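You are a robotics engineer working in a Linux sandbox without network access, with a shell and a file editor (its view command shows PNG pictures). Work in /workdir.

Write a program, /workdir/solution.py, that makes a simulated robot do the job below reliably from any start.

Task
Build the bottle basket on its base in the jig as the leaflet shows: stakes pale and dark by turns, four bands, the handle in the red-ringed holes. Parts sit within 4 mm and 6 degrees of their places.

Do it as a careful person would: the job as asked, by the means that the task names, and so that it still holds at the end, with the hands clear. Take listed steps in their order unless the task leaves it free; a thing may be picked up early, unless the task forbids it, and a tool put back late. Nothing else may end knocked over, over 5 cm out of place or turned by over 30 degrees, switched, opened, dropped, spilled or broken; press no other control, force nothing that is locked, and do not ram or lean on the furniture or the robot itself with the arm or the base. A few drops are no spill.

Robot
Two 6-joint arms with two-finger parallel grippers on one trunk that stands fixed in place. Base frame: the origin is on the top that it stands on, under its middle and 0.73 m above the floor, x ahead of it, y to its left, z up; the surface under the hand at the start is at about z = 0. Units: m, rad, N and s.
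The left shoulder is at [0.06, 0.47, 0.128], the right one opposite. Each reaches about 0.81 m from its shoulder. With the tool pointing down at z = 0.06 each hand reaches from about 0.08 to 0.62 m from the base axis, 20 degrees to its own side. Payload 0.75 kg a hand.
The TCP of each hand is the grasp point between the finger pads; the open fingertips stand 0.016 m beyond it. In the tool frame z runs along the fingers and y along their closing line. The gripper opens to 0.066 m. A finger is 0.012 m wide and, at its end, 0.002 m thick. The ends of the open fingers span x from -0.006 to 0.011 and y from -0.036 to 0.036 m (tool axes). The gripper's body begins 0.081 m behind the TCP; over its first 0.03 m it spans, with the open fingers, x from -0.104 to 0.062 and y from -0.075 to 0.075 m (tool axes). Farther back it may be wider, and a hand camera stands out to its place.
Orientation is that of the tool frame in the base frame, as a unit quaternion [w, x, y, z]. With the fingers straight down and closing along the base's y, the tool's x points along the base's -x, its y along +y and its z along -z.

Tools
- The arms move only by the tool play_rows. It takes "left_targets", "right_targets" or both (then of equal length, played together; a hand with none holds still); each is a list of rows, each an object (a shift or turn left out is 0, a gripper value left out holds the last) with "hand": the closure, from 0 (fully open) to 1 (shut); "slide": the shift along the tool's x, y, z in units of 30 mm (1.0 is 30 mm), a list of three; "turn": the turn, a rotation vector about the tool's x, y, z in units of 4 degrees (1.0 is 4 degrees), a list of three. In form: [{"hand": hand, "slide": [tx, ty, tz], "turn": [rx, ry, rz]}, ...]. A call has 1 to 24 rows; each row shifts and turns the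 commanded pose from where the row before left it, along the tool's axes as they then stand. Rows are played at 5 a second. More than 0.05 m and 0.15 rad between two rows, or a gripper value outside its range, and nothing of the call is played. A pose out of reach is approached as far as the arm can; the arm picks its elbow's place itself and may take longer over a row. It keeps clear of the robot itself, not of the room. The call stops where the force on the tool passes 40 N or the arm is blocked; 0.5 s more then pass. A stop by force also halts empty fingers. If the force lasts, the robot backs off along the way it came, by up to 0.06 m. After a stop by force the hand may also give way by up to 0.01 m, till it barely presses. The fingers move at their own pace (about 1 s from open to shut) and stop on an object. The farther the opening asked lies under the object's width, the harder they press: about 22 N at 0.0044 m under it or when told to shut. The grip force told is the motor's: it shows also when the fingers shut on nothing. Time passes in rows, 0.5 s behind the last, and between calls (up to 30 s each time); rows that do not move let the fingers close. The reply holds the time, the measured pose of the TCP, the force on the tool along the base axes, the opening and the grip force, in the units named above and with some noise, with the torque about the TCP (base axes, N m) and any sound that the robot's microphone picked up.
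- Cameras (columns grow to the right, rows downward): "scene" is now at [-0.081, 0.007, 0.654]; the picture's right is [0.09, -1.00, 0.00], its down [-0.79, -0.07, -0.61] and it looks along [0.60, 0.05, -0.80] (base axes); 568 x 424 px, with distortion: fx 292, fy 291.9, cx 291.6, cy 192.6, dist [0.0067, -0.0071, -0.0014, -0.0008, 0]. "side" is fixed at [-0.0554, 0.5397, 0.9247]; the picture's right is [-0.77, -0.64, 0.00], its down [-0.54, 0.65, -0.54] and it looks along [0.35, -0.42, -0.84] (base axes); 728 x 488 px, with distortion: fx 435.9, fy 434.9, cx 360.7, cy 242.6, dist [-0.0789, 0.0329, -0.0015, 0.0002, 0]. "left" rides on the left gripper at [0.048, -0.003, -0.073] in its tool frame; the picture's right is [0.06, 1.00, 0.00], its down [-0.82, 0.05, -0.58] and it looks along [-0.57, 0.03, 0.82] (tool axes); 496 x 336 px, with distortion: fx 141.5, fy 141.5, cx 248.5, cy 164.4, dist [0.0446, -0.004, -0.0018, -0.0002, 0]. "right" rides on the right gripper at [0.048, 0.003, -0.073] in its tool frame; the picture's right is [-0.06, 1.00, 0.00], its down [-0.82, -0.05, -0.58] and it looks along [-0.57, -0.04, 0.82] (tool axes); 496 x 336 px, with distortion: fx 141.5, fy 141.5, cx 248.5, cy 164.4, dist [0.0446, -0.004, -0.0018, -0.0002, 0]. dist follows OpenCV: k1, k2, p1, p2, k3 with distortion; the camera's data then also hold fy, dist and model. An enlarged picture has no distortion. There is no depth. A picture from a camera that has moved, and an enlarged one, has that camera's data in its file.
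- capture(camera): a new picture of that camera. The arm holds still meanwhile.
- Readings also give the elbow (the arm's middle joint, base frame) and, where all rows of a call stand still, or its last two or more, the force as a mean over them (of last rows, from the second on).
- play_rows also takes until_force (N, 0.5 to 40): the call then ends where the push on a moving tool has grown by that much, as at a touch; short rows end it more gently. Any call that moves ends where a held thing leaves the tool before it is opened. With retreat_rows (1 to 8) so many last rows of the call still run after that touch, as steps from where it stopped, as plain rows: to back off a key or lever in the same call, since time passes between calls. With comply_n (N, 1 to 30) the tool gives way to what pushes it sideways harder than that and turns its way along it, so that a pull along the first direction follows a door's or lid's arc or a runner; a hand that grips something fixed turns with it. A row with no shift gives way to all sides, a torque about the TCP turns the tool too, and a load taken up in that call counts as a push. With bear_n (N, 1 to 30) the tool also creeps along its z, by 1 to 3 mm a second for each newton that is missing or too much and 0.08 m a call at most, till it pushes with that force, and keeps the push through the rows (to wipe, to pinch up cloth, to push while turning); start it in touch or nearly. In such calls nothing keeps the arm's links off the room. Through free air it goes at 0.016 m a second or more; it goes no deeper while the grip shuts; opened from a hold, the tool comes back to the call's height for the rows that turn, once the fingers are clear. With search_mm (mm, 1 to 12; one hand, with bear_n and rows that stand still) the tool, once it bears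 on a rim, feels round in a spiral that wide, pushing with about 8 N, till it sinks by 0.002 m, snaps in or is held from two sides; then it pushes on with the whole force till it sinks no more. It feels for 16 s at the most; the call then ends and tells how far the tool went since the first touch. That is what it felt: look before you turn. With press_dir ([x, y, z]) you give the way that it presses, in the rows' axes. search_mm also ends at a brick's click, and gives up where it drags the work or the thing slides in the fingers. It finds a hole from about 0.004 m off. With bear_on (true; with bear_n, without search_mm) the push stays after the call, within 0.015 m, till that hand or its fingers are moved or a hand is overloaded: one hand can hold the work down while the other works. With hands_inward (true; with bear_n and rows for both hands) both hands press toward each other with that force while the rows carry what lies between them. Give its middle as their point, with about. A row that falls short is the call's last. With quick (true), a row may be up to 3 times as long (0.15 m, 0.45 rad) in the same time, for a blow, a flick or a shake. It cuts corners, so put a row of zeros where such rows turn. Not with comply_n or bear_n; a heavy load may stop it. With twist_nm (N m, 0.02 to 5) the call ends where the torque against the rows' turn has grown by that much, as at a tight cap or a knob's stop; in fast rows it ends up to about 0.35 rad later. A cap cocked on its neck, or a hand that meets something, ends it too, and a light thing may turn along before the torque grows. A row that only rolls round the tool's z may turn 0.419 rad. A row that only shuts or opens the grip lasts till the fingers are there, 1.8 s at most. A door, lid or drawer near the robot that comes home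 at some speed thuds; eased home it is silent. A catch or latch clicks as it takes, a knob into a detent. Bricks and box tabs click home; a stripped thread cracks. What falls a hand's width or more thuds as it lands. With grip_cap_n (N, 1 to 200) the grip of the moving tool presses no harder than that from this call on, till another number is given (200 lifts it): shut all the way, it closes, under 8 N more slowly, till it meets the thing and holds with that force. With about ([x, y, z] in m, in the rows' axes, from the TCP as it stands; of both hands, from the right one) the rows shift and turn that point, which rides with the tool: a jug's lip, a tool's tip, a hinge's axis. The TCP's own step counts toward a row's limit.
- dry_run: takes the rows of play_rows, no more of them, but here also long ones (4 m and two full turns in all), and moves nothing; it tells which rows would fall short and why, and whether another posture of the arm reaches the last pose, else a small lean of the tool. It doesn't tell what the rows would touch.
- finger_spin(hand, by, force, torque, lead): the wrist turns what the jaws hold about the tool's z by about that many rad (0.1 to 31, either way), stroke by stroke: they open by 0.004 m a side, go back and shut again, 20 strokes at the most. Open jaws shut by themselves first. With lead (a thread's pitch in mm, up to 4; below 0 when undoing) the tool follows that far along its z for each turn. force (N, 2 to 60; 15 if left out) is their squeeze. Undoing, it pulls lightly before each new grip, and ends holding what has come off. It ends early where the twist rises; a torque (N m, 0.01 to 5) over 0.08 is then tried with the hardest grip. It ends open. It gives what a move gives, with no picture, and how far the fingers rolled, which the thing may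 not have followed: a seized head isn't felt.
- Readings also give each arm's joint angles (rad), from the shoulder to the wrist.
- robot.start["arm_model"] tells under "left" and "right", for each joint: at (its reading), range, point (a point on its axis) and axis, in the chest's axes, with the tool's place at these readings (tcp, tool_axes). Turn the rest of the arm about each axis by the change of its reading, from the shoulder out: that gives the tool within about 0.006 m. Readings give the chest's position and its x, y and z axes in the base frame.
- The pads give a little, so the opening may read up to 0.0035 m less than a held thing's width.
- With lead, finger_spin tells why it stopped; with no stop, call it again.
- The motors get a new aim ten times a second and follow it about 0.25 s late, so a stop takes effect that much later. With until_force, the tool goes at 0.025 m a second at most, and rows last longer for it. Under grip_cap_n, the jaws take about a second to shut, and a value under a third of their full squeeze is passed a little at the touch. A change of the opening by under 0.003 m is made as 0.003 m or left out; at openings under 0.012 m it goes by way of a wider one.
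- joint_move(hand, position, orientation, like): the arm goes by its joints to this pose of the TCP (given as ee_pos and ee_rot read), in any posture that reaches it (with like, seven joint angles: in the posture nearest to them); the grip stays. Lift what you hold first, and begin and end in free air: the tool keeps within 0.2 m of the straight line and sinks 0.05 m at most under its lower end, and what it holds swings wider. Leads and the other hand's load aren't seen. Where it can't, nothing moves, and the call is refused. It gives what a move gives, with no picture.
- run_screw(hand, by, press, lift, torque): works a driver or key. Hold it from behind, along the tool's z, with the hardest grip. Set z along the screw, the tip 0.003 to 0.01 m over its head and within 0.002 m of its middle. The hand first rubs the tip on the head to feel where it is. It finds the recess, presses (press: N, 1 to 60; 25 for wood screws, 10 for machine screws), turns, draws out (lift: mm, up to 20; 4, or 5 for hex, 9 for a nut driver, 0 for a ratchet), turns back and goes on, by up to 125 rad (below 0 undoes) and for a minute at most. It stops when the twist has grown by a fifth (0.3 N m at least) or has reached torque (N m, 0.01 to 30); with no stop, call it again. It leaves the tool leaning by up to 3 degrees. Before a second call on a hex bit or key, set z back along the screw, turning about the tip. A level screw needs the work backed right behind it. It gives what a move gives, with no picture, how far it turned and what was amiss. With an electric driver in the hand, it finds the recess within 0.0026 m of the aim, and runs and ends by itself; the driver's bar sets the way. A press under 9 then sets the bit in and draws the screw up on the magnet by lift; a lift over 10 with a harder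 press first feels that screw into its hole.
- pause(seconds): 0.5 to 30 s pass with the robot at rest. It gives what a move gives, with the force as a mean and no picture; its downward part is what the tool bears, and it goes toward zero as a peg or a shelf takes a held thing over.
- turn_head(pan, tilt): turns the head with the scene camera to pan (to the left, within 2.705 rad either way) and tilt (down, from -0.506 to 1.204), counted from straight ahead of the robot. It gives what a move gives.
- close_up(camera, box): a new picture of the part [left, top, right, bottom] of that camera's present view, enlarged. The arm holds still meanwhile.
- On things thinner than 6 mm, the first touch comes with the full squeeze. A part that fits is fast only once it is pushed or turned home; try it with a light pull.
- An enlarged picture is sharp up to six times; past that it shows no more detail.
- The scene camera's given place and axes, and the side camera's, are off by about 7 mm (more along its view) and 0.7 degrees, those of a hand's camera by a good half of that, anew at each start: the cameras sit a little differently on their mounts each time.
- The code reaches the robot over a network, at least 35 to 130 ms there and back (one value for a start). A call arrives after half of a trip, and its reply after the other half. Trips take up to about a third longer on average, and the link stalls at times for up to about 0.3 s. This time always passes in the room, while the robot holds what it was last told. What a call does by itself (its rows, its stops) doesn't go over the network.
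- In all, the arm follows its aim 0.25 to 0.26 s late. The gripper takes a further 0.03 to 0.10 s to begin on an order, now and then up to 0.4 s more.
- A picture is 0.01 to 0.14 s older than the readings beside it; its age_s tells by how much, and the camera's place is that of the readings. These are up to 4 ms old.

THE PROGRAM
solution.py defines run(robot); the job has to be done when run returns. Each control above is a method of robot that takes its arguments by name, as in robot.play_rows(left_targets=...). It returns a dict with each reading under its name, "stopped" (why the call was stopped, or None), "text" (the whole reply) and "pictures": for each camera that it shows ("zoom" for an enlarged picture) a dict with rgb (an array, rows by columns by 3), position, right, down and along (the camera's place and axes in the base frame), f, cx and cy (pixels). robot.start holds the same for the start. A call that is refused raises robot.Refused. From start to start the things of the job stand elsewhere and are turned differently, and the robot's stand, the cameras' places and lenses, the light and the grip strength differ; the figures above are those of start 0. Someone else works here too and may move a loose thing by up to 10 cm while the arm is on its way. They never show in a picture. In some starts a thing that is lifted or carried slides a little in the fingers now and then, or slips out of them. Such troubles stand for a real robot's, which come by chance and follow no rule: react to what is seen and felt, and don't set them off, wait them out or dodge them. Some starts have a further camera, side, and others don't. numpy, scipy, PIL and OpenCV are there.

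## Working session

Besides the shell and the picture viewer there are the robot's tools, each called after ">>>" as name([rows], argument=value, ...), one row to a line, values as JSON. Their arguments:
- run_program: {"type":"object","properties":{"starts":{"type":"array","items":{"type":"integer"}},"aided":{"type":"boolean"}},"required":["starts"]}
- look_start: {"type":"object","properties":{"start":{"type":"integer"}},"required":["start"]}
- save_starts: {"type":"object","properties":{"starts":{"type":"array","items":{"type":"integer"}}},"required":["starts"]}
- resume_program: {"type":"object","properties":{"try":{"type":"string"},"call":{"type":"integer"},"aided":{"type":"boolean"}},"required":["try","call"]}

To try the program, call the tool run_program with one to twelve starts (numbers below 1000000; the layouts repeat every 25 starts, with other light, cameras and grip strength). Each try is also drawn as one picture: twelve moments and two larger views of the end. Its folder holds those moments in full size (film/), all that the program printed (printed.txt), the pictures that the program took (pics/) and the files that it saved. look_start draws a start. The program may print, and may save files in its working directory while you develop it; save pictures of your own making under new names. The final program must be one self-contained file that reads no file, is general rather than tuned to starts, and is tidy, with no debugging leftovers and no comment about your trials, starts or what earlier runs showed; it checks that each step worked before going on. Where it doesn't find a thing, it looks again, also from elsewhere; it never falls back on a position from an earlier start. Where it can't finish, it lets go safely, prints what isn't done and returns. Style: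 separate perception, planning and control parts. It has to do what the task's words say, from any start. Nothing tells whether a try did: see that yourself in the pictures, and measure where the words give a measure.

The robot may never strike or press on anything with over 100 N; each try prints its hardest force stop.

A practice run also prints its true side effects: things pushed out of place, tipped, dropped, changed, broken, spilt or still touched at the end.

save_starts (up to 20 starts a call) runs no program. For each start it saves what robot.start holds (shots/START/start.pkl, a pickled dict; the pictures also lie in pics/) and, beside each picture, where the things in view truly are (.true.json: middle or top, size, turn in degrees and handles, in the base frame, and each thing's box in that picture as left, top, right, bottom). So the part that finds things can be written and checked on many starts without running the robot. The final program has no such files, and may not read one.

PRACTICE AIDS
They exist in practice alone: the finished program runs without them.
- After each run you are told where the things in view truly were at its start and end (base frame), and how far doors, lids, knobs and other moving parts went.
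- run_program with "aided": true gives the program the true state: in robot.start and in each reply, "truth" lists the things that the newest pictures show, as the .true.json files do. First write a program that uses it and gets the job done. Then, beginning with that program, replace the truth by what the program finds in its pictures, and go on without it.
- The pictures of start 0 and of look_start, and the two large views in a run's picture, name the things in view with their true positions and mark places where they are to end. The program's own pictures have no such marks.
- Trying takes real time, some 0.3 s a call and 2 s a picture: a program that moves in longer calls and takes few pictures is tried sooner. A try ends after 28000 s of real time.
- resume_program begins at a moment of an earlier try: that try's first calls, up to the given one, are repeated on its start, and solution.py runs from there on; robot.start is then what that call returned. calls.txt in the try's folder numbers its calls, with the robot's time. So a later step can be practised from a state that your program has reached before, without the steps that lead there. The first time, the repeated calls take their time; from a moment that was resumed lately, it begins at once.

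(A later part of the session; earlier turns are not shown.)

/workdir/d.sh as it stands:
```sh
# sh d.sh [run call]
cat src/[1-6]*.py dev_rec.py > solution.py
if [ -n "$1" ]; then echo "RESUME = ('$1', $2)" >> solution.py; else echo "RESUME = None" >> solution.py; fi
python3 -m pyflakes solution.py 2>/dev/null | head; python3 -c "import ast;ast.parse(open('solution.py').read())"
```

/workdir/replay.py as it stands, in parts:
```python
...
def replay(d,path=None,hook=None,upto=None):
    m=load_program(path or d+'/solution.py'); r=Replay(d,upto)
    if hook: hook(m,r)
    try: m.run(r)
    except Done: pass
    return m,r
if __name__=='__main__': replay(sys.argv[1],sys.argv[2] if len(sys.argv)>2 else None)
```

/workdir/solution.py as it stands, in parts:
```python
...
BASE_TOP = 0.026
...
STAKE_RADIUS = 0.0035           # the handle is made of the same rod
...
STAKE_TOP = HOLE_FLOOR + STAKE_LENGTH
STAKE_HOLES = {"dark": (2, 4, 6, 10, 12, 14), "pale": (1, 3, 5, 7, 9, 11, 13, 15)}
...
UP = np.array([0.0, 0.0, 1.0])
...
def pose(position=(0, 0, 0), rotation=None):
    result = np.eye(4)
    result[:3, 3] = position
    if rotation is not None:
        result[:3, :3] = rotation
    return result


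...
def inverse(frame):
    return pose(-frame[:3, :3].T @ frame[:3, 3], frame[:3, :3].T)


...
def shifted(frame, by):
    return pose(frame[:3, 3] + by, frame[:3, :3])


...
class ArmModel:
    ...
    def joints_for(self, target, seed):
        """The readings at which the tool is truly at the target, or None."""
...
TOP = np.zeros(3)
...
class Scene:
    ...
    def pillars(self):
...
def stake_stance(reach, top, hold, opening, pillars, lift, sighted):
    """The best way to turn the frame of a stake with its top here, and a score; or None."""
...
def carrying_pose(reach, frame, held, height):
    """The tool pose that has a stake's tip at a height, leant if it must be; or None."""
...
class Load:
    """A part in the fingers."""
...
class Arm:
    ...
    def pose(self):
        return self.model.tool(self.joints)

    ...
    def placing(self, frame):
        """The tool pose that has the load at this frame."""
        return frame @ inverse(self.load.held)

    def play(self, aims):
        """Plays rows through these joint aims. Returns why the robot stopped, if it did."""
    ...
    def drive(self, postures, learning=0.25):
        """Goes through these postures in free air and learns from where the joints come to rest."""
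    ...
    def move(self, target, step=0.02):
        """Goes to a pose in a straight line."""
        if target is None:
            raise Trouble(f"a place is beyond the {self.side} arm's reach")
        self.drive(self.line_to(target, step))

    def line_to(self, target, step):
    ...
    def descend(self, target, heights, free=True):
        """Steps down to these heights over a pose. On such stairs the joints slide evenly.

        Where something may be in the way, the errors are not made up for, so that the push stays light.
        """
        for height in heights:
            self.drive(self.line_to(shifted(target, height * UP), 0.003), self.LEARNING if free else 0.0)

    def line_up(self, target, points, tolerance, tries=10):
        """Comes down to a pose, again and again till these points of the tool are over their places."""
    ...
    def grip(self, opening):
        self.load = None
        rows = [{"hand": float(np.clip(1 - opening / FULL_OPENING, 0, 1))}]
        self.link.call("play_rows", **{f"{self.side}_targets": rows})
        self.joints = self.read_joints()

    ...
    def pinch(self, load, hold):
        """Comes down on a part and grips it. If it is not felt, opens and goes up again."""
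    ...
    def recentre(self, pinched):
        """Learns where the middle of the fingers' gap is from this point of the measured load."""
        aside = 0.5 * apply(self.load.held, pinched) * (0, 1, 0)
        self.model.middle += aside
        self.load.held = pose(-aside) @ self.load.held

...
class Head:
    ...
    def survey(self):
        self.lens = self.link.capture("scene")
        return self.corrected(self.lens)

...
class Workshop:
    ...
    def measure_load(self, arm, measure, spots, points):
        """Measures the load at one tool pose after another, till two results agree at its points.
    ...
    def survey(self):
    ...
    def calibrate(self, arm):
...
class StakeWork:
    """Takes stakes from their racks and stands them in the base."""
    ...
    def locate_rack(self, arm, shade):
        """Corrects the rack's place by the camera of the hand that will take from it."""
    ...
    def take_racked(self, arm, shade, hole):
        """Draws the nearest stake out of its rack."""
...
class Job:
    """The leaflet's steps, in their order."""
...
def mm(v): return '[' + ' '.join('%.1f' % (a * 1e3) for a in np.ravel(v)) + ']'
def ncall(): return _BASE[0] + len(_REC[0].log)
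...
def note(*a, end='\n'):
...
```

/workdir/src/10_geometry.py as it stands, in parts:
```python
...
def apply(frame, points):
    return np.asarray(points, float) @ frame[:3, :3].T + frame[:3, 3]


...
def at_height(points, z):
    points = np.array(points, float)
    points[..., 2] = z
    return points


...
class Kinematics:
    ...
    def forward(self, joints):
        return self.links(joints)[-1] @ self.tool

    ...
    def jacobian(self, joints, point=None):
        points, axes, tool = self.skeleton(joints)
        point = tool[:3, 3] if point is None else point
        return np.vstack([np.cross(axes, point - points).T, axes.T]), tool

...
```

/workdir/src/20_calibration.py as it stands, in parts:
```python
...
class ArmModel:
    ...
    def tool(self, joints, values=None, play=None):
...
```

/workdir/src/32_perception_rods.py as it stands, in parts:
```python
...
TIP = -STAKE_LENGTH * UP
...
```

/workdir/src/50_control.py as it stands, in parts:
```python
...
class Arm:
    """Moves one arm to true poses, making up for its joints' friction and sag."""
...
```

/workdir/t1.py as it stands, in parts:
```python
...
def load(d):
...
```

```bash
cd /workdir && cat > q11.py <<'EOF'
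import sys,io,contextlib
from replay import *
def one(d):
    out=[]
    def hook(m,r):
        od=m.Arm.drive
        def dr(s,postures,learning=0.25):
            j0=s.joints.copy(); a0=s.aim.copy(); sag=s.sag.copy(); od(s,postures,learning)
            held=None if s.load is None else s.load.held.copy()
            out.append(dict(call=len(r.log),side=s.side,j0=j0,a0=a0,want=postures[-1],aim=s.aim.copy(),got=s.joints.copy(),sag=sag,trend=s.trend.copy(),learn=learning,n=len(postures),name=None if s.load is None else s.load.name,held=held,
                            Tw=s.model.tool(postures[-1]),Tg=s.model.tool(s.joints),J=None if held is None else s.kinematics.jacobian(s.joints,m.apply(s.kinematics.forward(s.joints)@held,m.TIP))[0]))
        m.Arm.drive=dr
    with contextlib.redirect_stdout(io.StringIO()): replay(d,hook=hook,upto=int(760))
    pickle.dump(out,open('v/dr_%s.pkl'%d.split('/')[-1],'wb')); return len(out)
if __name__=='__main__':
    from multiprocessing import Pool
    print(Pool(2).map(one,sys.argv[1:]))
EOF
time python3 q11.py runs/027_start10 runs/027_start7 runs/027_start8 runs/027_start2
cat > q12.py <<'EOF'
from lib import *
D=pickle.load(open('v/dr_%s.pkl'%sys.argv[1],'rb'))
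f=lambda v:' '.join('%6.1f'%(x*1e3) for x in v)
first=True
for d in D:
    if int(sys.argv[2])<=d['call']<=int(sys.argv[3]) and d['held'] is not None:
        w,g=d['Tw']@d['held'],d['Tg']@d['held']
        if first: print(d['got']); print(w[:3,:3].T@d['J'][:3]); first=False
        print(d['call'],'z%6.1f'%(apply(w,TIP)[2]*1e3-26),'e',f((apply(g,TIP)-apply(w,TIP))@w[:3,:3]),'| got-want',f(d['got']-d['want']),'| daim',f((d['aim']-d['a0'])[[1,2,4]]),'| dgot',f((d['got']-d['j0'])[[1,2,4]]),'| got-aim',f((d['got']-d['aim'])[[1,2,4]]))
EOF
python3 q12.py 027_start10 268 325
```

```text
[626, 625, 564, 567]
[ 1.0603  0.6183  0.8968  0.0004  1.1955 -0.0611]
[[ 0.0559 -0.0747 -0.2838  0.0269 -0.3005  0.0015]
 [ 0.6056  0.0066  0.0249  0.3047  0.0264  0.0477]
 [ 0.     -0.6082 -0.3858 -0.0028 -0.0862 -0.0012]]
268 z  24.0 e   -1.0   -3.2    0.7 | got-want   -1.5   -2.6    2.0   -7.7    1.2   -1.6 | daim  210.4  -48.3   19.8 | dgot  174.6  -17.8    4.4 | got-aim    0.6   -4.1    8.0
270 z  20.0 e    0.8   -1.0   -2.8 | got-want    1.5   10.7   -9.9   -6.6    4.5    3.2 | daim -124.4  196.5  -69.6 | dgot -100.8  187.8  -66.5 | got-aim   31.3  -25.5   15.6
271 z  16.0 e    0.6   -1.3   -1.7 | got-want    1.5    6.2   -5.4   -8.3    1.8    7.0 | daim   -1.9   14.6  -14.0 | dgot   -3.7   16.6  -15.5 | got-aim   29.5  -23.4   14.1
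272 z  12.0 e   -0.3   -0.8   -1.2 | got-want    1.8    4.4   -4.5   -6.6    4.5    2.4 | daim   -2.2   14.5  -13.3 | dgot   -0.8   12.7  -10.1 | got-aim   30.8  -25.3   17.3
273 z   8.0 e    0.1   -0.4   -0.8 | got-want    1.6    0.7    1.5   -4.4   -2.1    0.2 | daim   -1.1   13.8  -13.9 | dgot   -2.6   17.5  -19.2 | got-aim   29.3  -21.5   12.0
274 z   4.0 e   -0.1   -0.4   -0.6 | got-want    1.0   -1.2    4.1   -3.5   -3.7    0.8 | daim    1.6   10.4  -11.8 | dgot   -0.6   13.9  -14.0 | got-aim   27.1  -18.1    9.8
275 z  -1.5 e   -0.1   -0.7    1.9 | got-want   -4.5   -4.2    1.5    7.4   -0.0   -6.4 | daim    6.3   12.8  -15.9 | dgot   -0.9   12.3  -13.3 | got-aim   19.9  -18.7   12.4
276 z  -5.5 e    3.0   -1.3    5.1 | got-want   -4.9   -7.1   -0.9    6.4   -6.5   -6.2 | daim    8.2   10.5  -12.2 | dgot   -1.1    8.0  -18.7 | got-aim   10.6  -21.1    5.9
277 z  24.6 e   -2.4    0.3   -5.4 | got-want    0.1    3.6    9.3    1.5   -3.1   -3.0 | daim  -21.8  -82.7   76.4 | dgot   -3.4  -62.5   75.7 | got-aim   29.0   -0.9    5.3
278 z  24.0 e    0.0   -2.1    4.4 | got-want   -6.3   -8.0    1.6    6.4    0.2   -6.2 | daim  143.9 -224.8  111.5 | dgot  118.2 -230.2  114.0 | got-aim    3.2   -6.3    7.8
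280 z  20.0 e    0.7   -0.1   -0.0 | got-want   -2.0    6.4  -11.5    3.2    8.0    1.0 | daim -147.0  248.4 -127.4 | dgot -123.9  239.4 -119.8 | got-aim   33.7  -29.0   19.7
281 z  16.0 e    0.7   -0.5    1.2 | got-want   -2.0    4.4  -11.6    1.5    8.7    4.0 | daim   -0.8   14.8  -14.8 | dgot   -1.2   11.8  -12.1 | got-aim   33.3  -32.0   22.4
282 z  12.0 e   -0.4   -1.4   -1.2 | got-want   -1.0    2.0   -0.1   -3.6    1.0    4.6 | daim   -1.1   17.4  -15.3 | dgot   -1.4   23.2  -20.4 | got-aim   33.0  -26.2   17.3
283 z   8.0 e   -0.0   -0.4   -0.3 | got-want   -0.9   -1.6    4.3    0.2   -4.1    1.8 | daim    0.3   11.3  -12.8 | dgot   -2.3   15.6  -17.6 | got-aim   30.4  -21.9   12.5
284 z   4.0 e    0.3   -0.5    1.7 | got-want   -0.5   -4.5    3.1   -0.7   -3.0    1.2 | daim    5.6    8.9  -11.2 | dgot   -1.4    9.8  -11.3 | got-aim   23.4  -21.0   12.4
285 z  -1.5 e    0.1   -0.2    1.3 | got-want   -0.2   -7.2    9.6   -0.5   -8.6    0.8 | daim   11.8   13.1  -16.0 | dgot   -0.5   21.2  -22.5 | got-aim   11.1  -12.9    5.9
286 z  -5.5 e    1.5   -0.3    5.0 | got-want   -0.0   -8.9    1.1   -0.6   -3.2   -2.7 | daim    9.2   10.3  -12.2 | dgot    0.2    1.8   -6.8 | got-aim    2.1  -21.4   11.3
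287 z  24.5 e   -3.5   -0.5   -9.2 | got-want   -0.2    7.9   13.2   -0.0   -4.7   -6.9 | daim  -25.1  -79.5   79.2 | dgot    0.1  -57.4   73.8 | got-aim   27.3    0.7    5.8
288 z  24.0 e   -1.1    0.5    4.2 | got-want   -1.2   -9.8    4.2    4.3    2.5   -5.6 | daim  135.6 -222.7  105.8 | dgot  111.5 -228.4  111.8 | got-aim    3.2   -5.0   11.8
290 z  20.0 e    1.6    1.7    0.9 | got-want    2.3    3.2   -7.5    1.4    1.5   -1.8 | daim -136.5  226.0 -103.2 | dgot -115.5  219.1 -103.6 | got-aim   31.7  -25.7   15.4
291 z  16.0 e    1.1    1.3    0.9 | got-want    2.0    0.8   -3.6    0.6   -0.1   -1.5 | daim    0.1   13.8  -13.1 | dgot   -1.5   15.8  -14.3 | got-aim   30.1  -23.7   14.2
292 z  12.0 e    0.1    1.0    1.7 | got-want    2.1   -2.5   -1.1   -1.3    1.6    2.3 | daim    0.9   13.5  -12.7 | dgot   -2.3   14.2  -11.0 | got-aim   27.0  -23.0   15.9
293 z   8.0 e    0.6    0.3    0.1 | got-want    0.8   -3.3    6.6   -1.0   -8.1    2.3 | daim    6.5   11.9  -13.0 | dgot    0.4   19.0  -22.2 | got-aim   20.9  -15.8    6.7
294 z   4.0 e    1.4   -0.5    3.5 | got-want   -2.6   -5.0   -1.0    3.8   -1.7   -2.7 | daim    8.2    7.7  -10.0 | dgot   -0.3    3.4   -6.1 | got-aim   12.4  -20.1   10.6
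295 z  20.0 e   -1.4   -2.1   -2.4 | got-want   -3.0   -0.8    8.4   -1.7   -4.0    2.8 | daim   -1.4  -55.4   55.0 | dgot   -0.3  -36.6   48.2 | got-aim   13.5   -1.3    3.8
296 z  16.0 e    1.0   -2.2    2.4 | got-want   -3.1   -1.6   -3.9   -2.0    1.5    2.3 | daim    2.9   13.2  -15.8 | dgot    0.1   -0.3   -7.4 | got-aim   10.7  -14.7   12.3
297 z  12.0 e   -0.2   -0.4   -0.7 | got-want    0.1   -2.6    7.0   -1.5   -6.1    0.4 | daim    4.7   20.3  -13.1 | dgot    0.1   22.6  -20.2 | got-aim    6.1  -12.4    5.2
298 z   8.0 e    0.6   -0.5    2.2 | got-want    0.3   -3.6   -0.2   -2.1   -0.7   -1.7 | daim    5.9    7.8  -10.7 | dgot    0.2    4.1   -7.2 | got-aim    0.4  -16.2    8.7
299 z   4.0 e    1.0    0.7    1.1 | got-want    0.4   -0.4   -2.0    1.7   -0.9   -1.2 | daim    3.2   11.1  -12.2 | dgot    4.6    9.3  -12.6 | got-aim    1.8  -18.1    8.3
300 z  20.0 e   -2.7    0.8   -4.6 | got-want    0.3    4.5    4.4    2.3    2.9   -1.1 | daim   -8.8  -54.9   54.7 | dgot    0.4  -39.5   54.3 | got-aim   11.0   -2.6    7.9
301 z  16.0 e   -0.5    0.9    0.4 | got-want    0.5    3.7   -8.6    2.1    9.6   -1.2 | daim   -4.3   17.7  -17.5 | dgot    0.0   -1.1   -6.2 | got-aim   15.3  -21.4   19.2
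302 z  12.0 e   -0.3    0.9    0.5 | got-want    0.6    2.5   -6.8    2.0    7.3   -1.4 | daim   -3.7   19.1  -15.5 | dgot   -0.1   13.5  -14.9 | got-aim   18.9  -27.1   19.9
303 z   8.0 e    0.4    1.0    2.6 | got-want    0.6    1.0  -10.5    2.2    9.5   -1.0 | daim   -1.5   14.7  -14.7 | dgot   -0.3    7.7  -10.4 | got-aim   20.0  -34.2   24.2
304 z   4.0 e   -1.4    0.7   -1.4 | got-want    0.5    0.7    2.0    1.6    2.3   -1.2 | daim    1.3   16.3  -15.3 | dgot    1.1   23.5  -19.6 | got-aim   19.8  -26.9   19.9
305 z  20.0 e   -2.9   -0.9   -7.9 | got-want    0.0    1.9   20.5   -3.2  -12.5    3.4 | daim  -10.5  -57.0   53.8 | dgot   -3.3  -27.5   35.6 | got-aim   27.0    2.6    1.8
306 z  16.0 e   -1.1   -0.9   -2.1 | got-want   -0.2   -0.3    6.5   -3.3   -3.2    3.5 | daim    0.3    6.8   -9.8 | dgot   -1.4   -2.0   -3.5 | got-aim   25.3   -6.3    8.1
307 z  12.0 e    1.1    0.7    2.6 | got-want    0.4   -1.7   -4.5    1.6    1.7   -1.3 | daim    2.7   13.0  -15.5 | dgot   -0.4    0.6   -7.8 | got-aim   22.2  -18.6   15.9
308 z   8.0 e    0.9    0.5    1.1 | got-want    0.1   -3.7    4.4    1.9   -6.7   -2.5 | daim    5.3   18.9  -13.1 | dgot   -0.8   20.2  -20.9 | got-aim   16.1  -17.3    8.0
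309 z   4.0 e    0.4    0.6    2.7 | got-want    0.3   -5.2    1.2    1.2   -0.8    0.6 | daim    8.9    8.8  -10.4 | dgot   -0.1    7.8   -6.6 | got-aim    7.1  -18.3   11.9
310 z  -1.5 e    1.1    0.0    0.9 | got-want   -0.2   -2.2    2.2    0.4   -5.2    1.0 | daim   12.6   14.1  -16.7 | dgot    5.3   15.7  -21.3 | got-aim   -0.1  -16.7    7.2
311 z  -5.5 e    4.5    0.0    4.7 | got-want    0.5   -3.4   -5.2   -1.3   -7.8    1.2 | daim    1.9   10.3  -12.2 | dgot    0.7    2.9  -14.7 | got-aim   -1.3  -24.2    4.7
312 z  24.2 e   -1.7   -0.6   -5.7 | got-want   -0.9    7.5    3.5   -0.1   -0.4   -0.6 | daim  -19.4  -86.1   74.7 | dgot   -0.1  -67.3   78.1 | got-aim   17.9   -5.5    8.0
313 z  24.0 e   -0.1   -1.6   -0.4 | got-want   -3.0   -3.3    7.8    1.7   -6.7   -5.4 | daim  130.4 -214.5  109.9 | dgot  113.1 -209.2  103.5 | got-aim    0.6   -0.2    1.6
315 z  20.0 e    0.3   -0.2   -3.3 | got-want   -0.8   11.9  -11.0    0.6    7.2    2.6 | daim -147.7  248.8 -135.6 | dgot -123.5  236.9 -124.9 | got-aim   33.0  -27.1   17.8
316 z  16.0 e    1.0   -0.9   -1.7 | got-want   -0.8    9.6  -11.3   -2.5    6.0    6.6 | daim   -1.9   14.4  -14.5 | dgot   -1.3   11.2  -13.8 | got-aim   33.7  -30.2   18.4
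317 z  12.0 e   -0.9   -1.8   -2.0 | got-want   -0.6    4.2   -2.2   -6.0    4.0    6.5 | daim   -3.6   17.0  -14.4 | dgot   -4.2   20.5  -14.6 | got-aim   33.1  -26.7   18.3
318 z   8.0 e   -0.2    0.1   -1.2 | got-want   -0.7    0.9    2.4    3.0   -2.3   -6.9 | daim   -0.7   12.1  -13.7 | dgot   -1.9   15.6  -18.8 | got-aim   31.8  -23.2   13.1
319 z   4.0 e   -0.6    0.4    1.4 | got-want   -0.4   -1.7   -2.1    3.1    4.8   -6.8 | daim    2.0    9.5  -11.7 | dgot   -1.0    6.2   -5.2 | got-aim   28.9  -26.5   19.6
320 z  -1.5 e    0.4   -0.7    1.9 | got-want    0.1   -4.5    2.5   -4.0   -2.5    7.1 | daim    8.0   15.4  -18.2 | dgot   -0.2   18.9  -24.1 | got-aim   20.7  -23.0   13.8
321 z  -5.5 e    3.7    0.0    5.2 | got-want    0.4   -8.4    2.2   -1.7  -11.8    5.2 | daim    9.1   10.1  -12.1 | dgot   -1.9    9.7  -21.5 | got-aim    9.7  -23.3    4.4
322 z  24.7 e   -2.7   -0.4   -6.1 | got-want   -0.6    2.6   13.3    0.4   -6.1   -1.6 | daim  -27.2  -76.6   70.0 | dgot   -6.4  -55.4   71.7 | got-aim   30.4   -2.1    6.1
323 z  24.0 e   -1.0    0.8    3.5 | got-want    2.6  -14.1   14.4   -3.8   -6.9    6.3 | daim  136.0 -210.2  108.5 | dgot  104.7 -205.8  106.2 | got-aim   -0.9    2.3    3.8
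325 z  20.0 e    0.5    1.9   -0.4 | got-want    4.1    8.4  -14.0   -2.2   11.0    2.2 | daim -146.3  246.1 -131.3 | dgot -116.2  224.1 -114.8 | got-aim   36.0  -32.5   23.9
real	1m23.524s
user	2m30.096s
sys	0m6.663s
```

```bash
cd /workdir && cat > q13.py <<'EOF'
from lib import *
f=lambda v:' '.join('%5.1f'%(x*1e3) for x in v)
for run in sys.argv[1:]:
    D=pickle.load(open('v/dr_%s.pkl'%run,'rb')); print(run)
    for i,d in enumerate(D):
        if d['held'] is None or 'stake' not in d['name'] or d['side']!='right': continue
        w=d['Tw']@d['held']
        if abs(apply(w,TIP)[2]-0.026+0.0015)<2e-4 and np.all(d['learn']==0):
            s=''
            for e in D[i-1:i+3]:
                if e['held'] is None: continue
                g=e['Tg']@e['held']; p=(apply(g,TIP)-at_height(apply(w,TIP),0.026))@w[:3,:3]
                s+=' | '+f(p) if p[2]<0.012 else ' | MISS'
            J=w[:3,:3].T@d['J'][:3]; dq=(D[i+1]['want']-d['want'])[[1,2,4]]
            print(d['call'],s,' dq',f(dq),' wristx %.1f'%(J[0,4]*dq[2]*1e3))
EOF
python3 q13.py 027_start10 027_start7 027_start8 027_start2
```

```text
027_start10
86  |  -0.7   0.8   4.5 |  -0.6   0.9  -0.8 |   0.1   0.6  -2.8 |  -0.1   0.8  -8.9  dq  -0.0  13.4 -13.3  wristx 3.8
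122  |  -0.6   0.5   0.6 |   0.1   0.2   0.5 |   1.1  -0.0  -0.8 | MISS  dq   0.1  13.1 -13.2  wristx 3.9
132  |  -0.0  -0.5   3.6 |  -0.7   0.2  -4.0 |  -0.9   0.1  -6.6 |  -1.1   0.3  -9.5  dq   0.1  13.1 -13.2  wristx 3.9
163  |  -0.5   0.5   2.9 |  -1.0  -0.8  -6.6 |  -0.7  -0.6  -6.8 |  -0.3  -0.7 -11.9  dq  -1.2  15.5 -14.3  wristx 4.4
204  |   0.6  -0.3   4.1 |   0.6   0.9   1.4 |   2.2   1.0  -0.7 | MISS  dq   1.2  11.3 -12.5  wristx 3.8
214  |   0.7   0.2   4.6 |   0.9   0.3   1.3 |   1.8   0.3  -1.0 | MISS  dq   1.2  11.2 -12.5  wristx 3.8
224  |   0.9   0.3   5.5 |   1.1   0.5   1.2 |   1.9  -0.4  -1.1 | MISS  dq   1.2  11.3 -12.5  wristx 3.8
234  |  -0.4  -0.5   4.0 |   0.5  -0.3   0.8 |   1.2   0.1  -0.9 | MISS  dq   1.2  11.3 -12.5  wristx 3.8
249  |   0.5   0.5   5.9 |   0.3  -0.3  -0.5 |   0.4   0.4  -2.7 |   1.0   0.3  -5.8  dq   1.3  11.2 -12.5  wristx 3.8
275  |  -0.1  -0.4   3.4 |  -0.1  -0.7   0.4 |   3.0  -1.3  -0.4 | MISS  dq   1.8  10.5 -12.2  wristx 3.7
285  |   0.3  -0.5   5.7 |   0.1  -0.2  -0.2 |   1.5  -0.3  -0.5 | MISS  dq   1.9  10.3 -12.2  wristx 3.7
310  |   0.4   0.6   6.7 |   1.1   0.0  -0.6 |   4.5   0.0  -0.8 | MISS  dq   1.9  10.3 -12.2  wristx 3.7
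320  |  -0.6   0.4   5.4 |   0.4  -0.7   0.4 |   3.7   0.0  -0.3 | MISS  dq   2.0  10.1 -12.1  wristx 3.6
360  |  -0.4  -0.5   6.6 |   0.9  -0.4   2.6 |   1.7  -0.4  -0.4 | MISS  dq   2.2   9.8 -12.0  wristx 3.6
370  |  -0.5   0.1   3.1 |   0.5   0.3   3.1 |   2.2   0.5  -0.4 | MISS  dq   2.2   9.9 -12.0  wristx 3.6
385  |   0.3   0.4   6.0 |  -0.0   0.3   0.0 |   1.9   0.1  -0.2 | MISS  dq   2.1   9.9 -12.0  wristx 3.6
395  |  -0.5  -0.7   4.4 |   0.6  -0.0   0.7 |   0.7   0.1  -2.6 |   1.2   0.4  -4.1  dq   2.3   9.7 -12.0  wristx 3.6
407  |   0.7  -0.2   7.6 |   0.9   0.1   0.3 |   4.0   0.0  -0.1 | MISS  dq   2.3   9.7 -12.0  wristx 3.6
417  |   0.4   0.3   7.1 |   1.4   0.5   2.5 |   3.1   1.0   0.0 | MISS  dq   2.4   9.5 -11.9  wristx 3.5
432  |   0.3  -0.9   6.7 |   0.2  -0.8   0.5 |   2.8  -0.3   0.0 | MISS  dq   2.5   9.4 -11.9  wristx 3.5
452  |  -0.6   0.4   2.5 |   1.3  -1.1   0.5 |   5.0  -1.4   0.3 | MISS  dq   2.6   9.3 -11.9  wristx 3.5
467  |   0.0  -0.4   6.8 |   0.2   0.1  -1.5 |   0.6  -0.0  -3.2 |   0.4  -0.2  -7.7  dq   2.7   9.2 -11.9  wristx 3.5
493  |   0.7  -0.0   5.6 |   0.4  -0.2  -0.7 |   2.6   0.0  -0.7 | MISS  dq   2.6   9.4 -12.0  wristx 3.6
503  |   0.5  -0.7   5.5 |   0.5   0.4   1.2 |   2.8   0.6  -0.2 | MISS  dq   2.7   9.2 -12.0  wristx 3.6
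513  |   0.7   0.5   8.1 |   0.4   2.6   0.4 |   3.3   2.3  -0.5 | MISS  dq   2.8   9.2 -12.0  wristx 3.6
528  |   0.1  -0.1   5.4 |   1.2  -0.4   0.1 |   3.9  -0.4  -0.2 | MISS  dq   2.9   9.0 -11.9  wristx 3.6
543  |   0.7   0.5   4.1 |   0.4   0.4  -1.2 |   0.4   0.0  -5.5 |   0.6  -0.2  -9.2  dq   3.0   8.9 -11.9  wristx 3.6
027_start7
96  |  -0.5  -1.2   5.3 |  -0.6  -1.2  -0.9 |  -0.1  -0.5  -2.9 |   1.4   0.5  -3.7  dq  -0.2  13.8 -13.5  wristx 3.9
108  |   0.4  -0.9   6.1 |   0.0  -0.1  -3.1 |   0.6  -0.1  -3.0 |   0.2  -0.1  -7.7  dq  -0.0  13.4 -13.4  wristx 3.8
134  |  -0.9  -0.3   1.9 |   0.2  -0.9  -1.7 |   0.7   0.2  -3.2 |  -1.4   0.2 -11.5  dq  -0.3  13.9 -13.6  wristx 4.1
165  |  -0.0  -0.2   4.8 |  -0.2  -0.5  -2.1 |  -0.2  -0.4  -3.4 |  -1.0  -0.1  -9.6  dq  -1.2  15.5 -14.3  wristx 4.4
191  |   0.3   0.9   5.3 |   0.5   2.5  -0.3 |   3.3   1.9  -0.5 | MISS  dq   1.3  11.2 -12.5  wristx 3.8
211  |   0.9   0.7   6.2 |  -1.0   0.6  -3.3 |  -0.4   0.8  -4.1 |  -0.4   0.9  -8.9  dq   1.4  11.1 -12.4  wristx 3.8
252  |   0.6  -0.7   3.1 |   1.1  -0.6   2.8 |   2.6  -0.8  -0.5 | MISS  dq   1.6  10.6 -12.3  wristx 3.8
262  |   0.7  -0.6   6.5 |   0.2  -0.9   1.5 |   1.4  -0.7  -0.8 | MISS  dq   1.6  10.7 -12.3  wristx 3.8
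272  |   0.1  -0.1   7.8 |   0.6  -0.2  -0.8 |   1.2   0.0  -0.7 | MISS  dq   1.6  10.8 -12.3  wristx 3.8
287  |  -0.0  -0.0   4.7 |   0.4  -0.0  -0.1 |   4.6   0.1  -0.4 | MISS  dq   1.6  10.8 -12.3  wristx 3.8
312  |  -0.0   0.4   6.0 |   1.2   0.3   2.6 |   2.8   0.3  -0.5 | MISS  dq   1.8  10.4 -12.2  wristx 3.7
322  |  -0.3   0.7   4.9 |   2.1   0.6   3.5 |   4.1   1.2  -0.4 | MISS  dq   1.7  10.5 -12.2  wristx 3.7
352  |  -0.9  -0.5   5.2 |   1.5  -0.6  -0.1 |   3.7  -0.8   0.1 | MISS  dq   1.8  10.4 -12.2  wristx 3.7
362  |   0.7  -0.3   5.9 |   1.4   0.2   2.8 |  -0.3   0.5  -3.5 |   1.0   0.6  -4.9  dq   2.0  10.1 -12.1  wristx 3.7
398  |  -0.3  -0.2   4.2 |  -0.7  -2.1   0.5 |   2.6  -2.0  -0.6 | MISS  dq   2.4   9.6 -12.1  wristx 3.7
408  |   0.2   0.9   7.0 |   1.4   0.4  -0.3 |   5.3   0.3  -0.4 | MISS  dq   2.5   9.5 -12.0  wristx 3.7
428  |  -0.6   0.2   4.4 |   2.7   0.1   0.1 |   6.8   0.2  -0.1 | MISS  dq   2.7   9.3 -12.0  wristx 3.6
438  |   1.0   0.0   5.6 |   0.6   0.5   0.3 |   4.9   0.7   0.2 | MISS  dq   2.9   9.0 -11.9  wristx 3.6
453  |  -0.1  -0.2   4.8 |   0.8  -1.6   2.4 |   1.9  -1.3   0.7 | MISS  dq   3.1   8.8 -11.9  wristx 3.5
463  |   0.4   0.6   3.7 |   1.2   0.2   0.5 |   3.9  -0.3   0.3 | MISS  dq   3.1   8.8 -11.9  wristx 3.5
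493  |   0.1  -1.4   5.7 |   1.2  -1.4   0.6 |   4.8  -1.3   0.6 | MISS  dq   3.2   8.7 -11.9  wristx 3.5
508  |   0.1   0.2   6.7 |  -1.1   0.1  -0.9 |  -1.0  -0.3  -4.4 |  -0.6  -0.3  -7.1  dq   3.4   8.4 -11.9  wristx 3.5
027_start8
86  |   0.2  -0.4   2.1 |   0.3  -0.4  -0.7 |   0.7  -0.0  -3.1 |  -0.3  -0.1 -10.7  dq   0.7  12.1 -12.8  wristx 3.6
117  |  -0.2  -0.8   1.6 |  -0.6  -0.9  -0.9 |  -0.4   0.2  -5.7 |  -0.0   0.2  -9.2  dq  -1.4  15.9 -14.5  wristx 4.3
158  |   0.7  -0.8   5.1 |   0.3  -0.5  -1.7 |   0.0   1.1  -2.9 |  -0.0   1.2  -6.6  dq   0.0  13.3 -13.3  wristx 4.0
184  |   0.4   0.5   4.7 |   1.4  -0.1   1.8 |   1.4   0.1  -1.4 | MISS  dq   1.6  10.6 -12.3  wristx 3.7
194  |   0.1  -0.6   5.8 |   0.6  -0.5   2.5 |   0.8  -0.1  -1.9 | MISS  dq   1.6  10.7 -12.3  wristx 3.7
209  |   0.1  -0.5   5.4 |  -0.5   0.4  -1.8 |   0.3   0.5  -4.3 |  -0.1   0.6  -8.8  dq   1.6  10.7 -12.3  wristx 3.7
237  |  -0.4   0.5   6.0 |   1.1  -1.3   3.9 |   3.5  -1.4   0.3 | MISS  dq   1.9  10.2 -12.2  wristx 3.7
247  |   0.5  -0.8   5.2 |  -1.0   0.2  -0.8 |  -0.4   0.2  -2.5 |   0.3   0.6  -4.4  dq   1.8  10.4 -12.2  wristx 3.7
273  |  -0.1  -1.0   3.5 |   1.0  -0.9   0.9 |   3.1   1.3   0.3 | MISS  dq   2.6   9.5 -12.1  wristx 3.6
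288  |  -0.7   0.7   4.5 |  -1.0   0.9  -1.2 |  -0.5   0.2  -6.4 |  -0.4  -0.1  -9.8  dq   2.5   9.5 -12.1  wristx 3.7
027_start2
91  |  -1.2   0.2   2.1 |   1.6   0.3   2.1 |   4.9   0.4  -0.6 | MISS  dq   2.1  10.0 -12.1  wristx 3.6
101  |   0.1   0.1   3.2 |  -0.3  -0.1  -1.3 |   0.5  -0.2  -2.7 |   0.0  -0.2  -7.4  dq   2.3   9.8 -12.1  wristx 3.6
127  |  -0.7   0.2   2.6 |  -0.1   0.8   0.8 |  -0.5   0.5  -3.7 |  -0.3   0.5  -5.6  dq   2.7   9.4 -12.0  wristx 3.6
163  |   1.0   0.2   4.4 |   2.5   0.5  -0.4 |   4.7   0.5  -0.4 | MISS  dq   3.1   9.0 -12.1  wristx 3.6
173  |   0.3  -0.5   4.5 |  -0.5  -0.1  -2.3 |  -0.4   0.0  -4.2 |  -0.9   0.2  -7.2  dq   3.2   8.9 -12.1  wristx 3.6
214  |   0.6   0.4   7.1 |  -0.1   0.4  -2.1 |  -0.5   0.7  -6.9 |  -0.6   0.6  -9.7  dq   3.5   8.8 -12.2  wristx 3.7
240  |  -0.7   0.3   4.7 |   1.2   0.7   0.2 |   1.7   0.0  -3.1 |   1.7   0.3  -8.8  dq   3.9   8.6 -12.5  wristx 3.7
271  |  -0.6   0.4   2.0 |  -0.3   0.4  -2.5 |  -0.0   0.2  -5.8 |   0.1   0.1  -9.8  dq   4.2   8.5 -12.8  wristx 3.8
```

```bash
cd /workdir && cat > exp.py <<'EOF'

def _variant(arm, target, points, kind, axes):
    name, bias = kind
    target = shifted(target, bias * 0.001 * axes[:, 0])
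    rel = lambda: (apply(arm.pose, points) - apply(target, points)) @ axes
    n0 = ncall()
    arm.line_up(shifted(target, 0.004 * UP), points, 0.001)
    trace = [rel()]; n1 = ncall()
    if name == "two":
        for h in (-0.0015, -0.0055):
            arm.descend(target, (h,), free=False); trace.append(rel())
    if name == "deep":
        for h in (-0.004, -0.0075):
            arm.descend(target, (h,), free=False); trace.append(rel())
    if name == "slow":
        arm.drive(arm.line_to(shifted(target, -0.0065 * UP), 0.0008), 0.0); trace.append(rel())
    if name == "lead":
        ps = np.array(arm.line_to(shifted(target, -0.0065 * UP), 0.0015))
        ps = np.vstack([ps, ps[-1:]]); ps[1:, 4] = ps[:-1, 4].copy(); ps[0, 4] = arm.joints[4]
        arm.drive(list(ps), 0.0); trace.append(rel())
    if name == "rel":
        start = arm.pose
        drop = trace[0][2] + 0.005
        q1 = arm.model.joints_for(shifted(start, -drop * UP), arm.joints)
        arm.play(list(np.linspace(arm.aim, arm.aim + q1 - arm.joints, 5)[1:])); trace.append(rel())
    ok = trace[-1][2] < -0.0022
    if not ok and trace[-1][2] < -0.0012:
        arm.descend(target, (-0.009,), free=False); trace.append(rel()); ok = trace[-1][2] < -0.003
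    note("T", name, bias, int(ok), n1 - n0, *[mm(t) for t in trace])
    return ok

def _exp(robot):
    job = Job(robot); shop = job.shop; scene = shop.scene; sw = StakeWork(shop)
    shop.survey(); arm = shop.arms[1]; shop.calibrate(arm); sw.locate_rack(arm, "dark")
    holes = scene.base.holes
    order = sorted(range(16), key=lambda k: -np.linalg.norm(holes[k] - arm.reach.shoulder))
    order = [k for k in order if k in STAKE_HOLES["dark"]][:3]
    sw.take_racked(arm, "dark", holes[order[0]])
    hold0 = inverse(arm.load.held)
    kinds = KINDS
    for rep in range(REPS):
        hole = holes[order[rep % 3]]
        for kind in np.random.default_rng(rep).permutation(len(kinds)):
            load = arm.load
            stance = stake_stance(arm.reach, at_height(hole, STAKE_TOP + 0.005), inverse(load.held), 0.014, scene.pillars(), 0.025, False)
            axes = stance[1][:3, :3]; middle = pose(scene.base.centre, axes)
            spots = (carrying_pose(arm.reach, middle, load.held, z) for z in (0.05, 0.075, 0.045, 0.062, 0.055))
            note("\n", order[rep % 3], end=" ")
            shop.measure_load(arm, sw.measure_held, spots, TOP)
            arm.recentre(-0.010 * UP)
            target = arm.placing(pose(at_height(hole, BASE_TOP) - TIP, axes))
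            ok = _variant(arm, target, apply(load.held, TIP), kinds[kind], axes)
            if ok and np.linalg.norm(apply(hold0 @ load.held, TIP) - TIP) > 0.008:
                arm.descend(target, (-0.010,), free=False)
                arm.grip(0.024)
                assert arm.pinch(Load("dark stake", sw.OUTLINE, 2 * STAKE_RADIUS, pose(at_height(hole, STAKE_TOP), axes), 0.016), hold0)
                arm.move(shifted(arm.pose, 0.035 * UP), 0.01)
            else:
                arm.move(shifted(arm.pose, 0.025 * UP), 0.01)
KINDS = [("two", 0), ("two", -1.0), ("deep", -0.5), ("slow", -0.5), ("lead", 0), ("rel", -0.5)]
REPS = 9
_run = _exp
EOF
sh d.sh; cat exp.py >> solution.py
```

```text
(no output)
```

>>> run_program(starts=[7,10,8,3], aided=true)

```text
start 7: the program crashed; ended at 115 s after 102 calls; force stops 0; side effects: sb black4 is still touched; picture: runs/028_start7/film.png
truly, at the start (base frame, m): pale stake middle [0.4, 0.311, 0.069], turned -90.0 degrees; pale stake middle [0.44, 0.311, 0.069], turned -90.0 degrees; pale stake middle [0.4, 0.277, 0.069], turned -90.0 degrees; pale stake middle [0.44, 0.277, 0.069], turned -90.0 degrees; pale stake middle [0.4, 0.243, 0.069], turned -90.0 degrees; pale stake middle [0.441, 0.242, 0.069], turned -90.0 degrees; pale stake middle [0.399, 0.208, 0.069], turned -90.0 degrees; pale stake middle [0.44, 0.209, 0.069], turned -90.0 degrees; dark stake middle [0.4, -0.091, 0.069], turned -90.0 degrees; dark stake middle [0.44, -0.091, 0.069], turned -90.0 degrees; dark stake middle [0.4, -0.125, 0.069], turned -90.0 degrees; dark stake middle [0.44, -0.125, 0.069], turned -90.0 degrees; dark stake middle [0.4, -0.159, 0.069], turned -90.0 degrees; dark stake middle [0.44, -0.159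, 0.069], turned -90.0 degrees; black woven band middle [0.176, -0.105, 0.012], turned -112.0 degrees; striped woven band middle [0.327, 0.553, 0.012], turned 58.0 degrees
truly, at the end (base frame, m): pale stake middle [0.4, 0.311, 0.069], turned -90.0 degrees; pale stake middle [0.44, 0.311, 0.069], turned -90.0 degrees; pale stake middle [0.4, 0.277, 0.069], turned -90.0 degrees; pale stake middle [0.44, 0.277, 0.069], turned -90.0 degrees; pale stake middle [0.4, 0.243, 0.069], turned -90.0 degrees; pale stake middle [0.441, 0.242, 0.069], turned -90.0 degrees; pale stake middle [0.399, 0.208, 0.069], turned -90.0 degrees; pale stake middle [0.44, 0.209, 0.069], turned -90.0 degrees; dark stake middle [0.4, -0.091, 0.069], turned -90.0 degrees; dark stake middle [0.44, -0.091, 0.069], turned -90.0 degrees; dark stake middle [0.4, -0.125, 0.069], turned -90.0 degrees; dark stake middle [0.44, -0.125, 0.069], turned -90.0 degrees; dark stake middle [0.395, 0.101, 0.109], turned -46.0 degrees; dark stake middle [0.44, -0.159, 0.069], turned -90.0 degrees; black woven band middle [0.176, -0.105, 0.012], turned -112.0 degrees; striped woven band middle [0.327, 0.553, 0.012], turned 58.0 degrees

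 calls 102
Traceback (most recent call last):
  File "solution.py", line 2125, in run
    try: _run(rec)
         ~~~~^^^^^
  File "solution.py", line 2205, in _exp
    axes = stance[1][:3, :3]; middle = pose(scene.base.centre, axes)
           ~~~~~~^^^
TypeError: 'NoneType' object is not subscriptable

start 10: the program crashed; ended at 144 s after 136 calls; force stops 0; side effects: sb black4 is still touched; picture: runs/028_start10/film.png
truly, at the start (base frame, m): pale stake middle [0.4, 0.311, 0.069], turned -90.0 degrees; pale stake middle [0.44, 0.311, 0.069], turned -90.0 degrees; pale stake middle [0.4, 0.277, 0.069], turned -90.0 degrees; pale stake middle [0.44, 0.277, 0.069], turned -90.0 degrees; pale stake middle [0.4, 0.243, 0.069], turned -90.0 degrees; pale stake middle [0.441, 0.242, 0.069], turned -90.0 degrees; pale stake middle [0.399, 0.208, 0.069], turned -90.0 degrees; pale stake middle [0.44, 0.209, 0.069], turned -90.0 degrees; dark stake middle [0.4, -0.091, 0.069], turned -90.0 degrees; dark stake middle [0.44, -0.091, 0.069], turned -90.0 degrees; dark stake middle [0.4, -0.125, 0.069], turned -90.0 degrees; dark stake middle [0.44, -0.125, 0.069], turned -90.0 degrees; dark stake middle [0.4, -0.159, 0.069], turned -90.0 degrees; dark stake middle [0.44, -0.159, 0.069], turned -90.0 degrees; black woven band middle [0.211, -0.111, 0.012], turned -167.0 degrees; striped woven band middle [0.246, 0.444, 0.012], turned -147.0 degrees
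truly, at the end (base frame, m): pale stake middle [0.4, 0.311, 0.069], turned -90.0 degrees; pale stake middle [0.44, 0.311, 0.069], turned -90.0 degrees; pale stake middle [0.4, 0.277, 0.069], turned -90.0 degrees; pale stake middle [0.44, 0.277, 0.069], turned -90.0 degrees; pale stake middle [0.4, 0.243, 0.069], turned -90.0 degrees; pale stake middle [0.441, 0.242, 0.069], turned -90.0 degrees; pale stake middle [0.399, 0.208, 0.069], turned -90.0 degrees; pale stake middle [0.44, 0.209, 0.069], turned -90.0 degrees; dark stake middle [0.4, -0.091, 0.069], turned -90.0 degrees; dark stake middle [0.44, -0.091, 0.069], turned -90.0 degrees; dark stake middle [0.4, -0.125, 0.069], turned -90.0 degrees; dark stake middle [0.44, -0.125, 0.069], turned -90.0 degrees; dark stake middle [0.394, 0.099, 0.115], turned -45.0 degrees; dark stake middle [0.44, -0.159, 0.069], turned -90.0 degrees; black woven band middle [0.211, -0.111, 0.012], turned -167.0 degrees; striped woven band middle [0.246, 0.444, 0.012], turned -147.0 degrees

 calls 136
Traceback (most recent call last):
  File "solution.py", line 2125, in run
    try: _run(rec)
         ~~~~^^^^^
  File "solution.py", line 2205, in _exp
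    axes = stance[1][:3, :3]; middle = pose(scene.base.centre, axes)
           ~~~~~~^^^
TypeError: 'NoneType' object is not subscriptable

start 8: the program crashed; ended at 339 s after 308 calls; force stops 0; side effects: sb black4 is still touched; picture: runs/028_start8/film.png
truly, at the start (base frame, m): pale stake middle [0.4, 0.311, 0.069], turned -90.0 degrees; pale stake middle [0.44, 0.311, 0.069], turned -90.0 degrees; pale stake middle [0.4, 0.277, 0.069], turned -90.0 degrees; pale stake middle [0.44, 0.277, 0.069], turned -90.0 degrees; pale stake middle [0.4, 0.243, 0.069], turned -90.0 degrees; pale stake middle [0.441, 0.242, 0.069], turned -90.0 degrees; pale stake middle [0.399, 0.208, 0.069], turned -90.0 degrees; pale stake middle [0.44, 0.209, 0.069], turned -90.0 degrees; dark stake middle [0.4, -0.091, 0.069], turned -90.0 degrees; dark stake middle [0.44, -0.091, 0.069], turned -90.0 degrees; dark stake middle [0.4, -0.125, 0.069], turned -90.0 degrees; dark stake middle [0.44, -0.125, 0.069], turned -90.0 degrees; dark stake middle [0.4, -0.159, 0.069], turned -90.0 degrees; dark stake middle [0.44, -0.159, 0.069], turned -90.0 degrees; black woven band middle [0.234, -0.11, 0.012], turned -15.0 degrees; striped woven band middle [0.343, 0.432, 0.012], turned 43.0 degrees
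truly, at the end (base frame, m): pale stake middle [0.4, 0.311, 0.069], turned -90.0 degrees; pale stake middle [0.44, 0.311, 0.069], turned -90.0 degrees; pale stake middle [0.4, 0.277, 0.069], turned -90.0 degrees; pale stake middle [0.44, 0.277, 0.069], turned -90.0 degrees; pale stake middle [0.4, 0.243, 0.069], turned -90.0 degrees; pale stake middle [0.441, 0.242, 0.069], turned -90.0 degrees; pale stake middle [0.399, 0.208, 0.069], turned -90.0 degrees; pale stake middle [0.44, 0.209, 0.069], turned -90.0 degrees; dark stake middle [0.4, -0.091, 0.069], turned -90.0 degrees; dark stake middle [0.44, -0.091, 0.069], turned -90.0 degrees; dark stake middle [0.402, -0.122, 0.069], turned -90.0 degrees; dark stake middle [0.44, -0.125, 0.069], turned -90.0 degrees; dark stake middle [0.397, 0.096, 0.123], turned -46.0 degrees; dark stake middle [0.44, -0.159, 0.069], turned -90.0 degrees; black woven band middle [0.234, -0.11, 0.012], turned -15.0 degrees; striped woven band middle [0.343, 0.432, 0.012], turned 43.0 degrees

 calls 308
Traceback (most recent call last):
  File "solution.py", line 2125, in run
    try: _run(rec)
         ~~~~^^^^^
  File "solution.py", line 2205, in _exp
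    axes = stance[1][:3, :3]; middle = pose(scene.base.centre, axes)
           ~~~~~~^^^
TypeError: 'NoneType' object is not subscriptable

start 3: the program crashed; ended at 112 s after 103 calls; force stops 0; side effects: sb black4 is still touched; picture: runs/028_start3/film.png
truly, at the start (base frame, m): pale stake middle [0.4, 0.311, 0.069], turned -90.0 degrees; pale stake middle [0.44, 0.311, 0.069], turned -90.0 degrees; pale stake middle [0.4, 0.277, 0.069], turned -90.0 degrees; pale stake middle [0.44, 0.277, 0.069], turned -90.0 degrees; pale stake middle [0.4, 0.243, 0.069], turned -90.0 degrees; pale stake middle [0.441, 0.242, 0.069], turned -90.0 degrees; pale stake middle [0.399, 0.208, 0.069], turned -90.0 degrees; pale stake middle [0.44, 0.209, 0.069], turned -90.0 degrees; dark stake middle [0.4, -0.091, 0.069], turned -90.0 degrees; dark stake middle [0.44, -0.091, 0.069], turned -90.0 degrees; dark stake middle [0.4, -0.125, 0.069], turned -90.0 degrees; dark stake middle [0.44, -0.125, 0.069], turned -90.0 degrees; dark stake middle [0.4, -0.159, 0.069], turned -90.0 degrees; dark stake middle [0.44, -0.159, 0.069], turned -90.0 degrees; black woven band middle [0.147, -0.041, 0.012], turned -74.0 degrees; striped woven band middle [0.242, 0.463, 0.012], turned 166.0 degrees
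truly, at the end (base frame, m): pale stake middle [0.4, 0.311, 0.069], turned -90.0 degrees; pale stake middle [0.44, 0.311, 0.069], turned -90.0 degrees; pale stake middle [0.4, 0.277, 0.069], turned -90.0 degrees; pale stake middle [0.44, 0.277, 0.069], turned -90.0 degrees; pale stake middle [0.4, 0.243, 0.069], turned -90.0 degrees; pale stake middle [0.441, 0.242, 0.069], turned -90.0 degrees; pale stake middle [0.399, 0.208, 0.069], turned -90.0 degrees; pale stake middle [0.44, 0.209, 0.069], turned -90.0 degrees; dark stake middle [0.4, -0.091, 0.069], turned -90.0 degrees; dark stake middle [0.44, -0.091, 0.069], turned -90.0 degrees; dark stake middle [0.4, -0.125, 0.069], turned -90.0 degrees; dark stake middle [0.44, -0.125, 0.069], turned -90.0 degrees; dark stake middle [0.396, 0.1, 0.117], turned -46.0 degrees; dark stake middle [0.44, -0.159, 0.069], turned -90.0 degrees; black woven band middle [0.147, -0.041, 0.012], turned -74.0 degrees; striped woven band middle [0.242, 0.463, 0.012], turned 166.0 degrees

 calls 103
Traceback (most recent call last):
  File "solution.py", line 2125, in run
    try: _run(rec)
         ~~~~^^^^^
  File "solution.py", line 2205, in _exp
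    axes = stance[1][:3, :3]; middle = pose(scene.base.centre, axes)
           ~~~~~~^^^
TypeError: 'NoneType' object is not subscriptable
```

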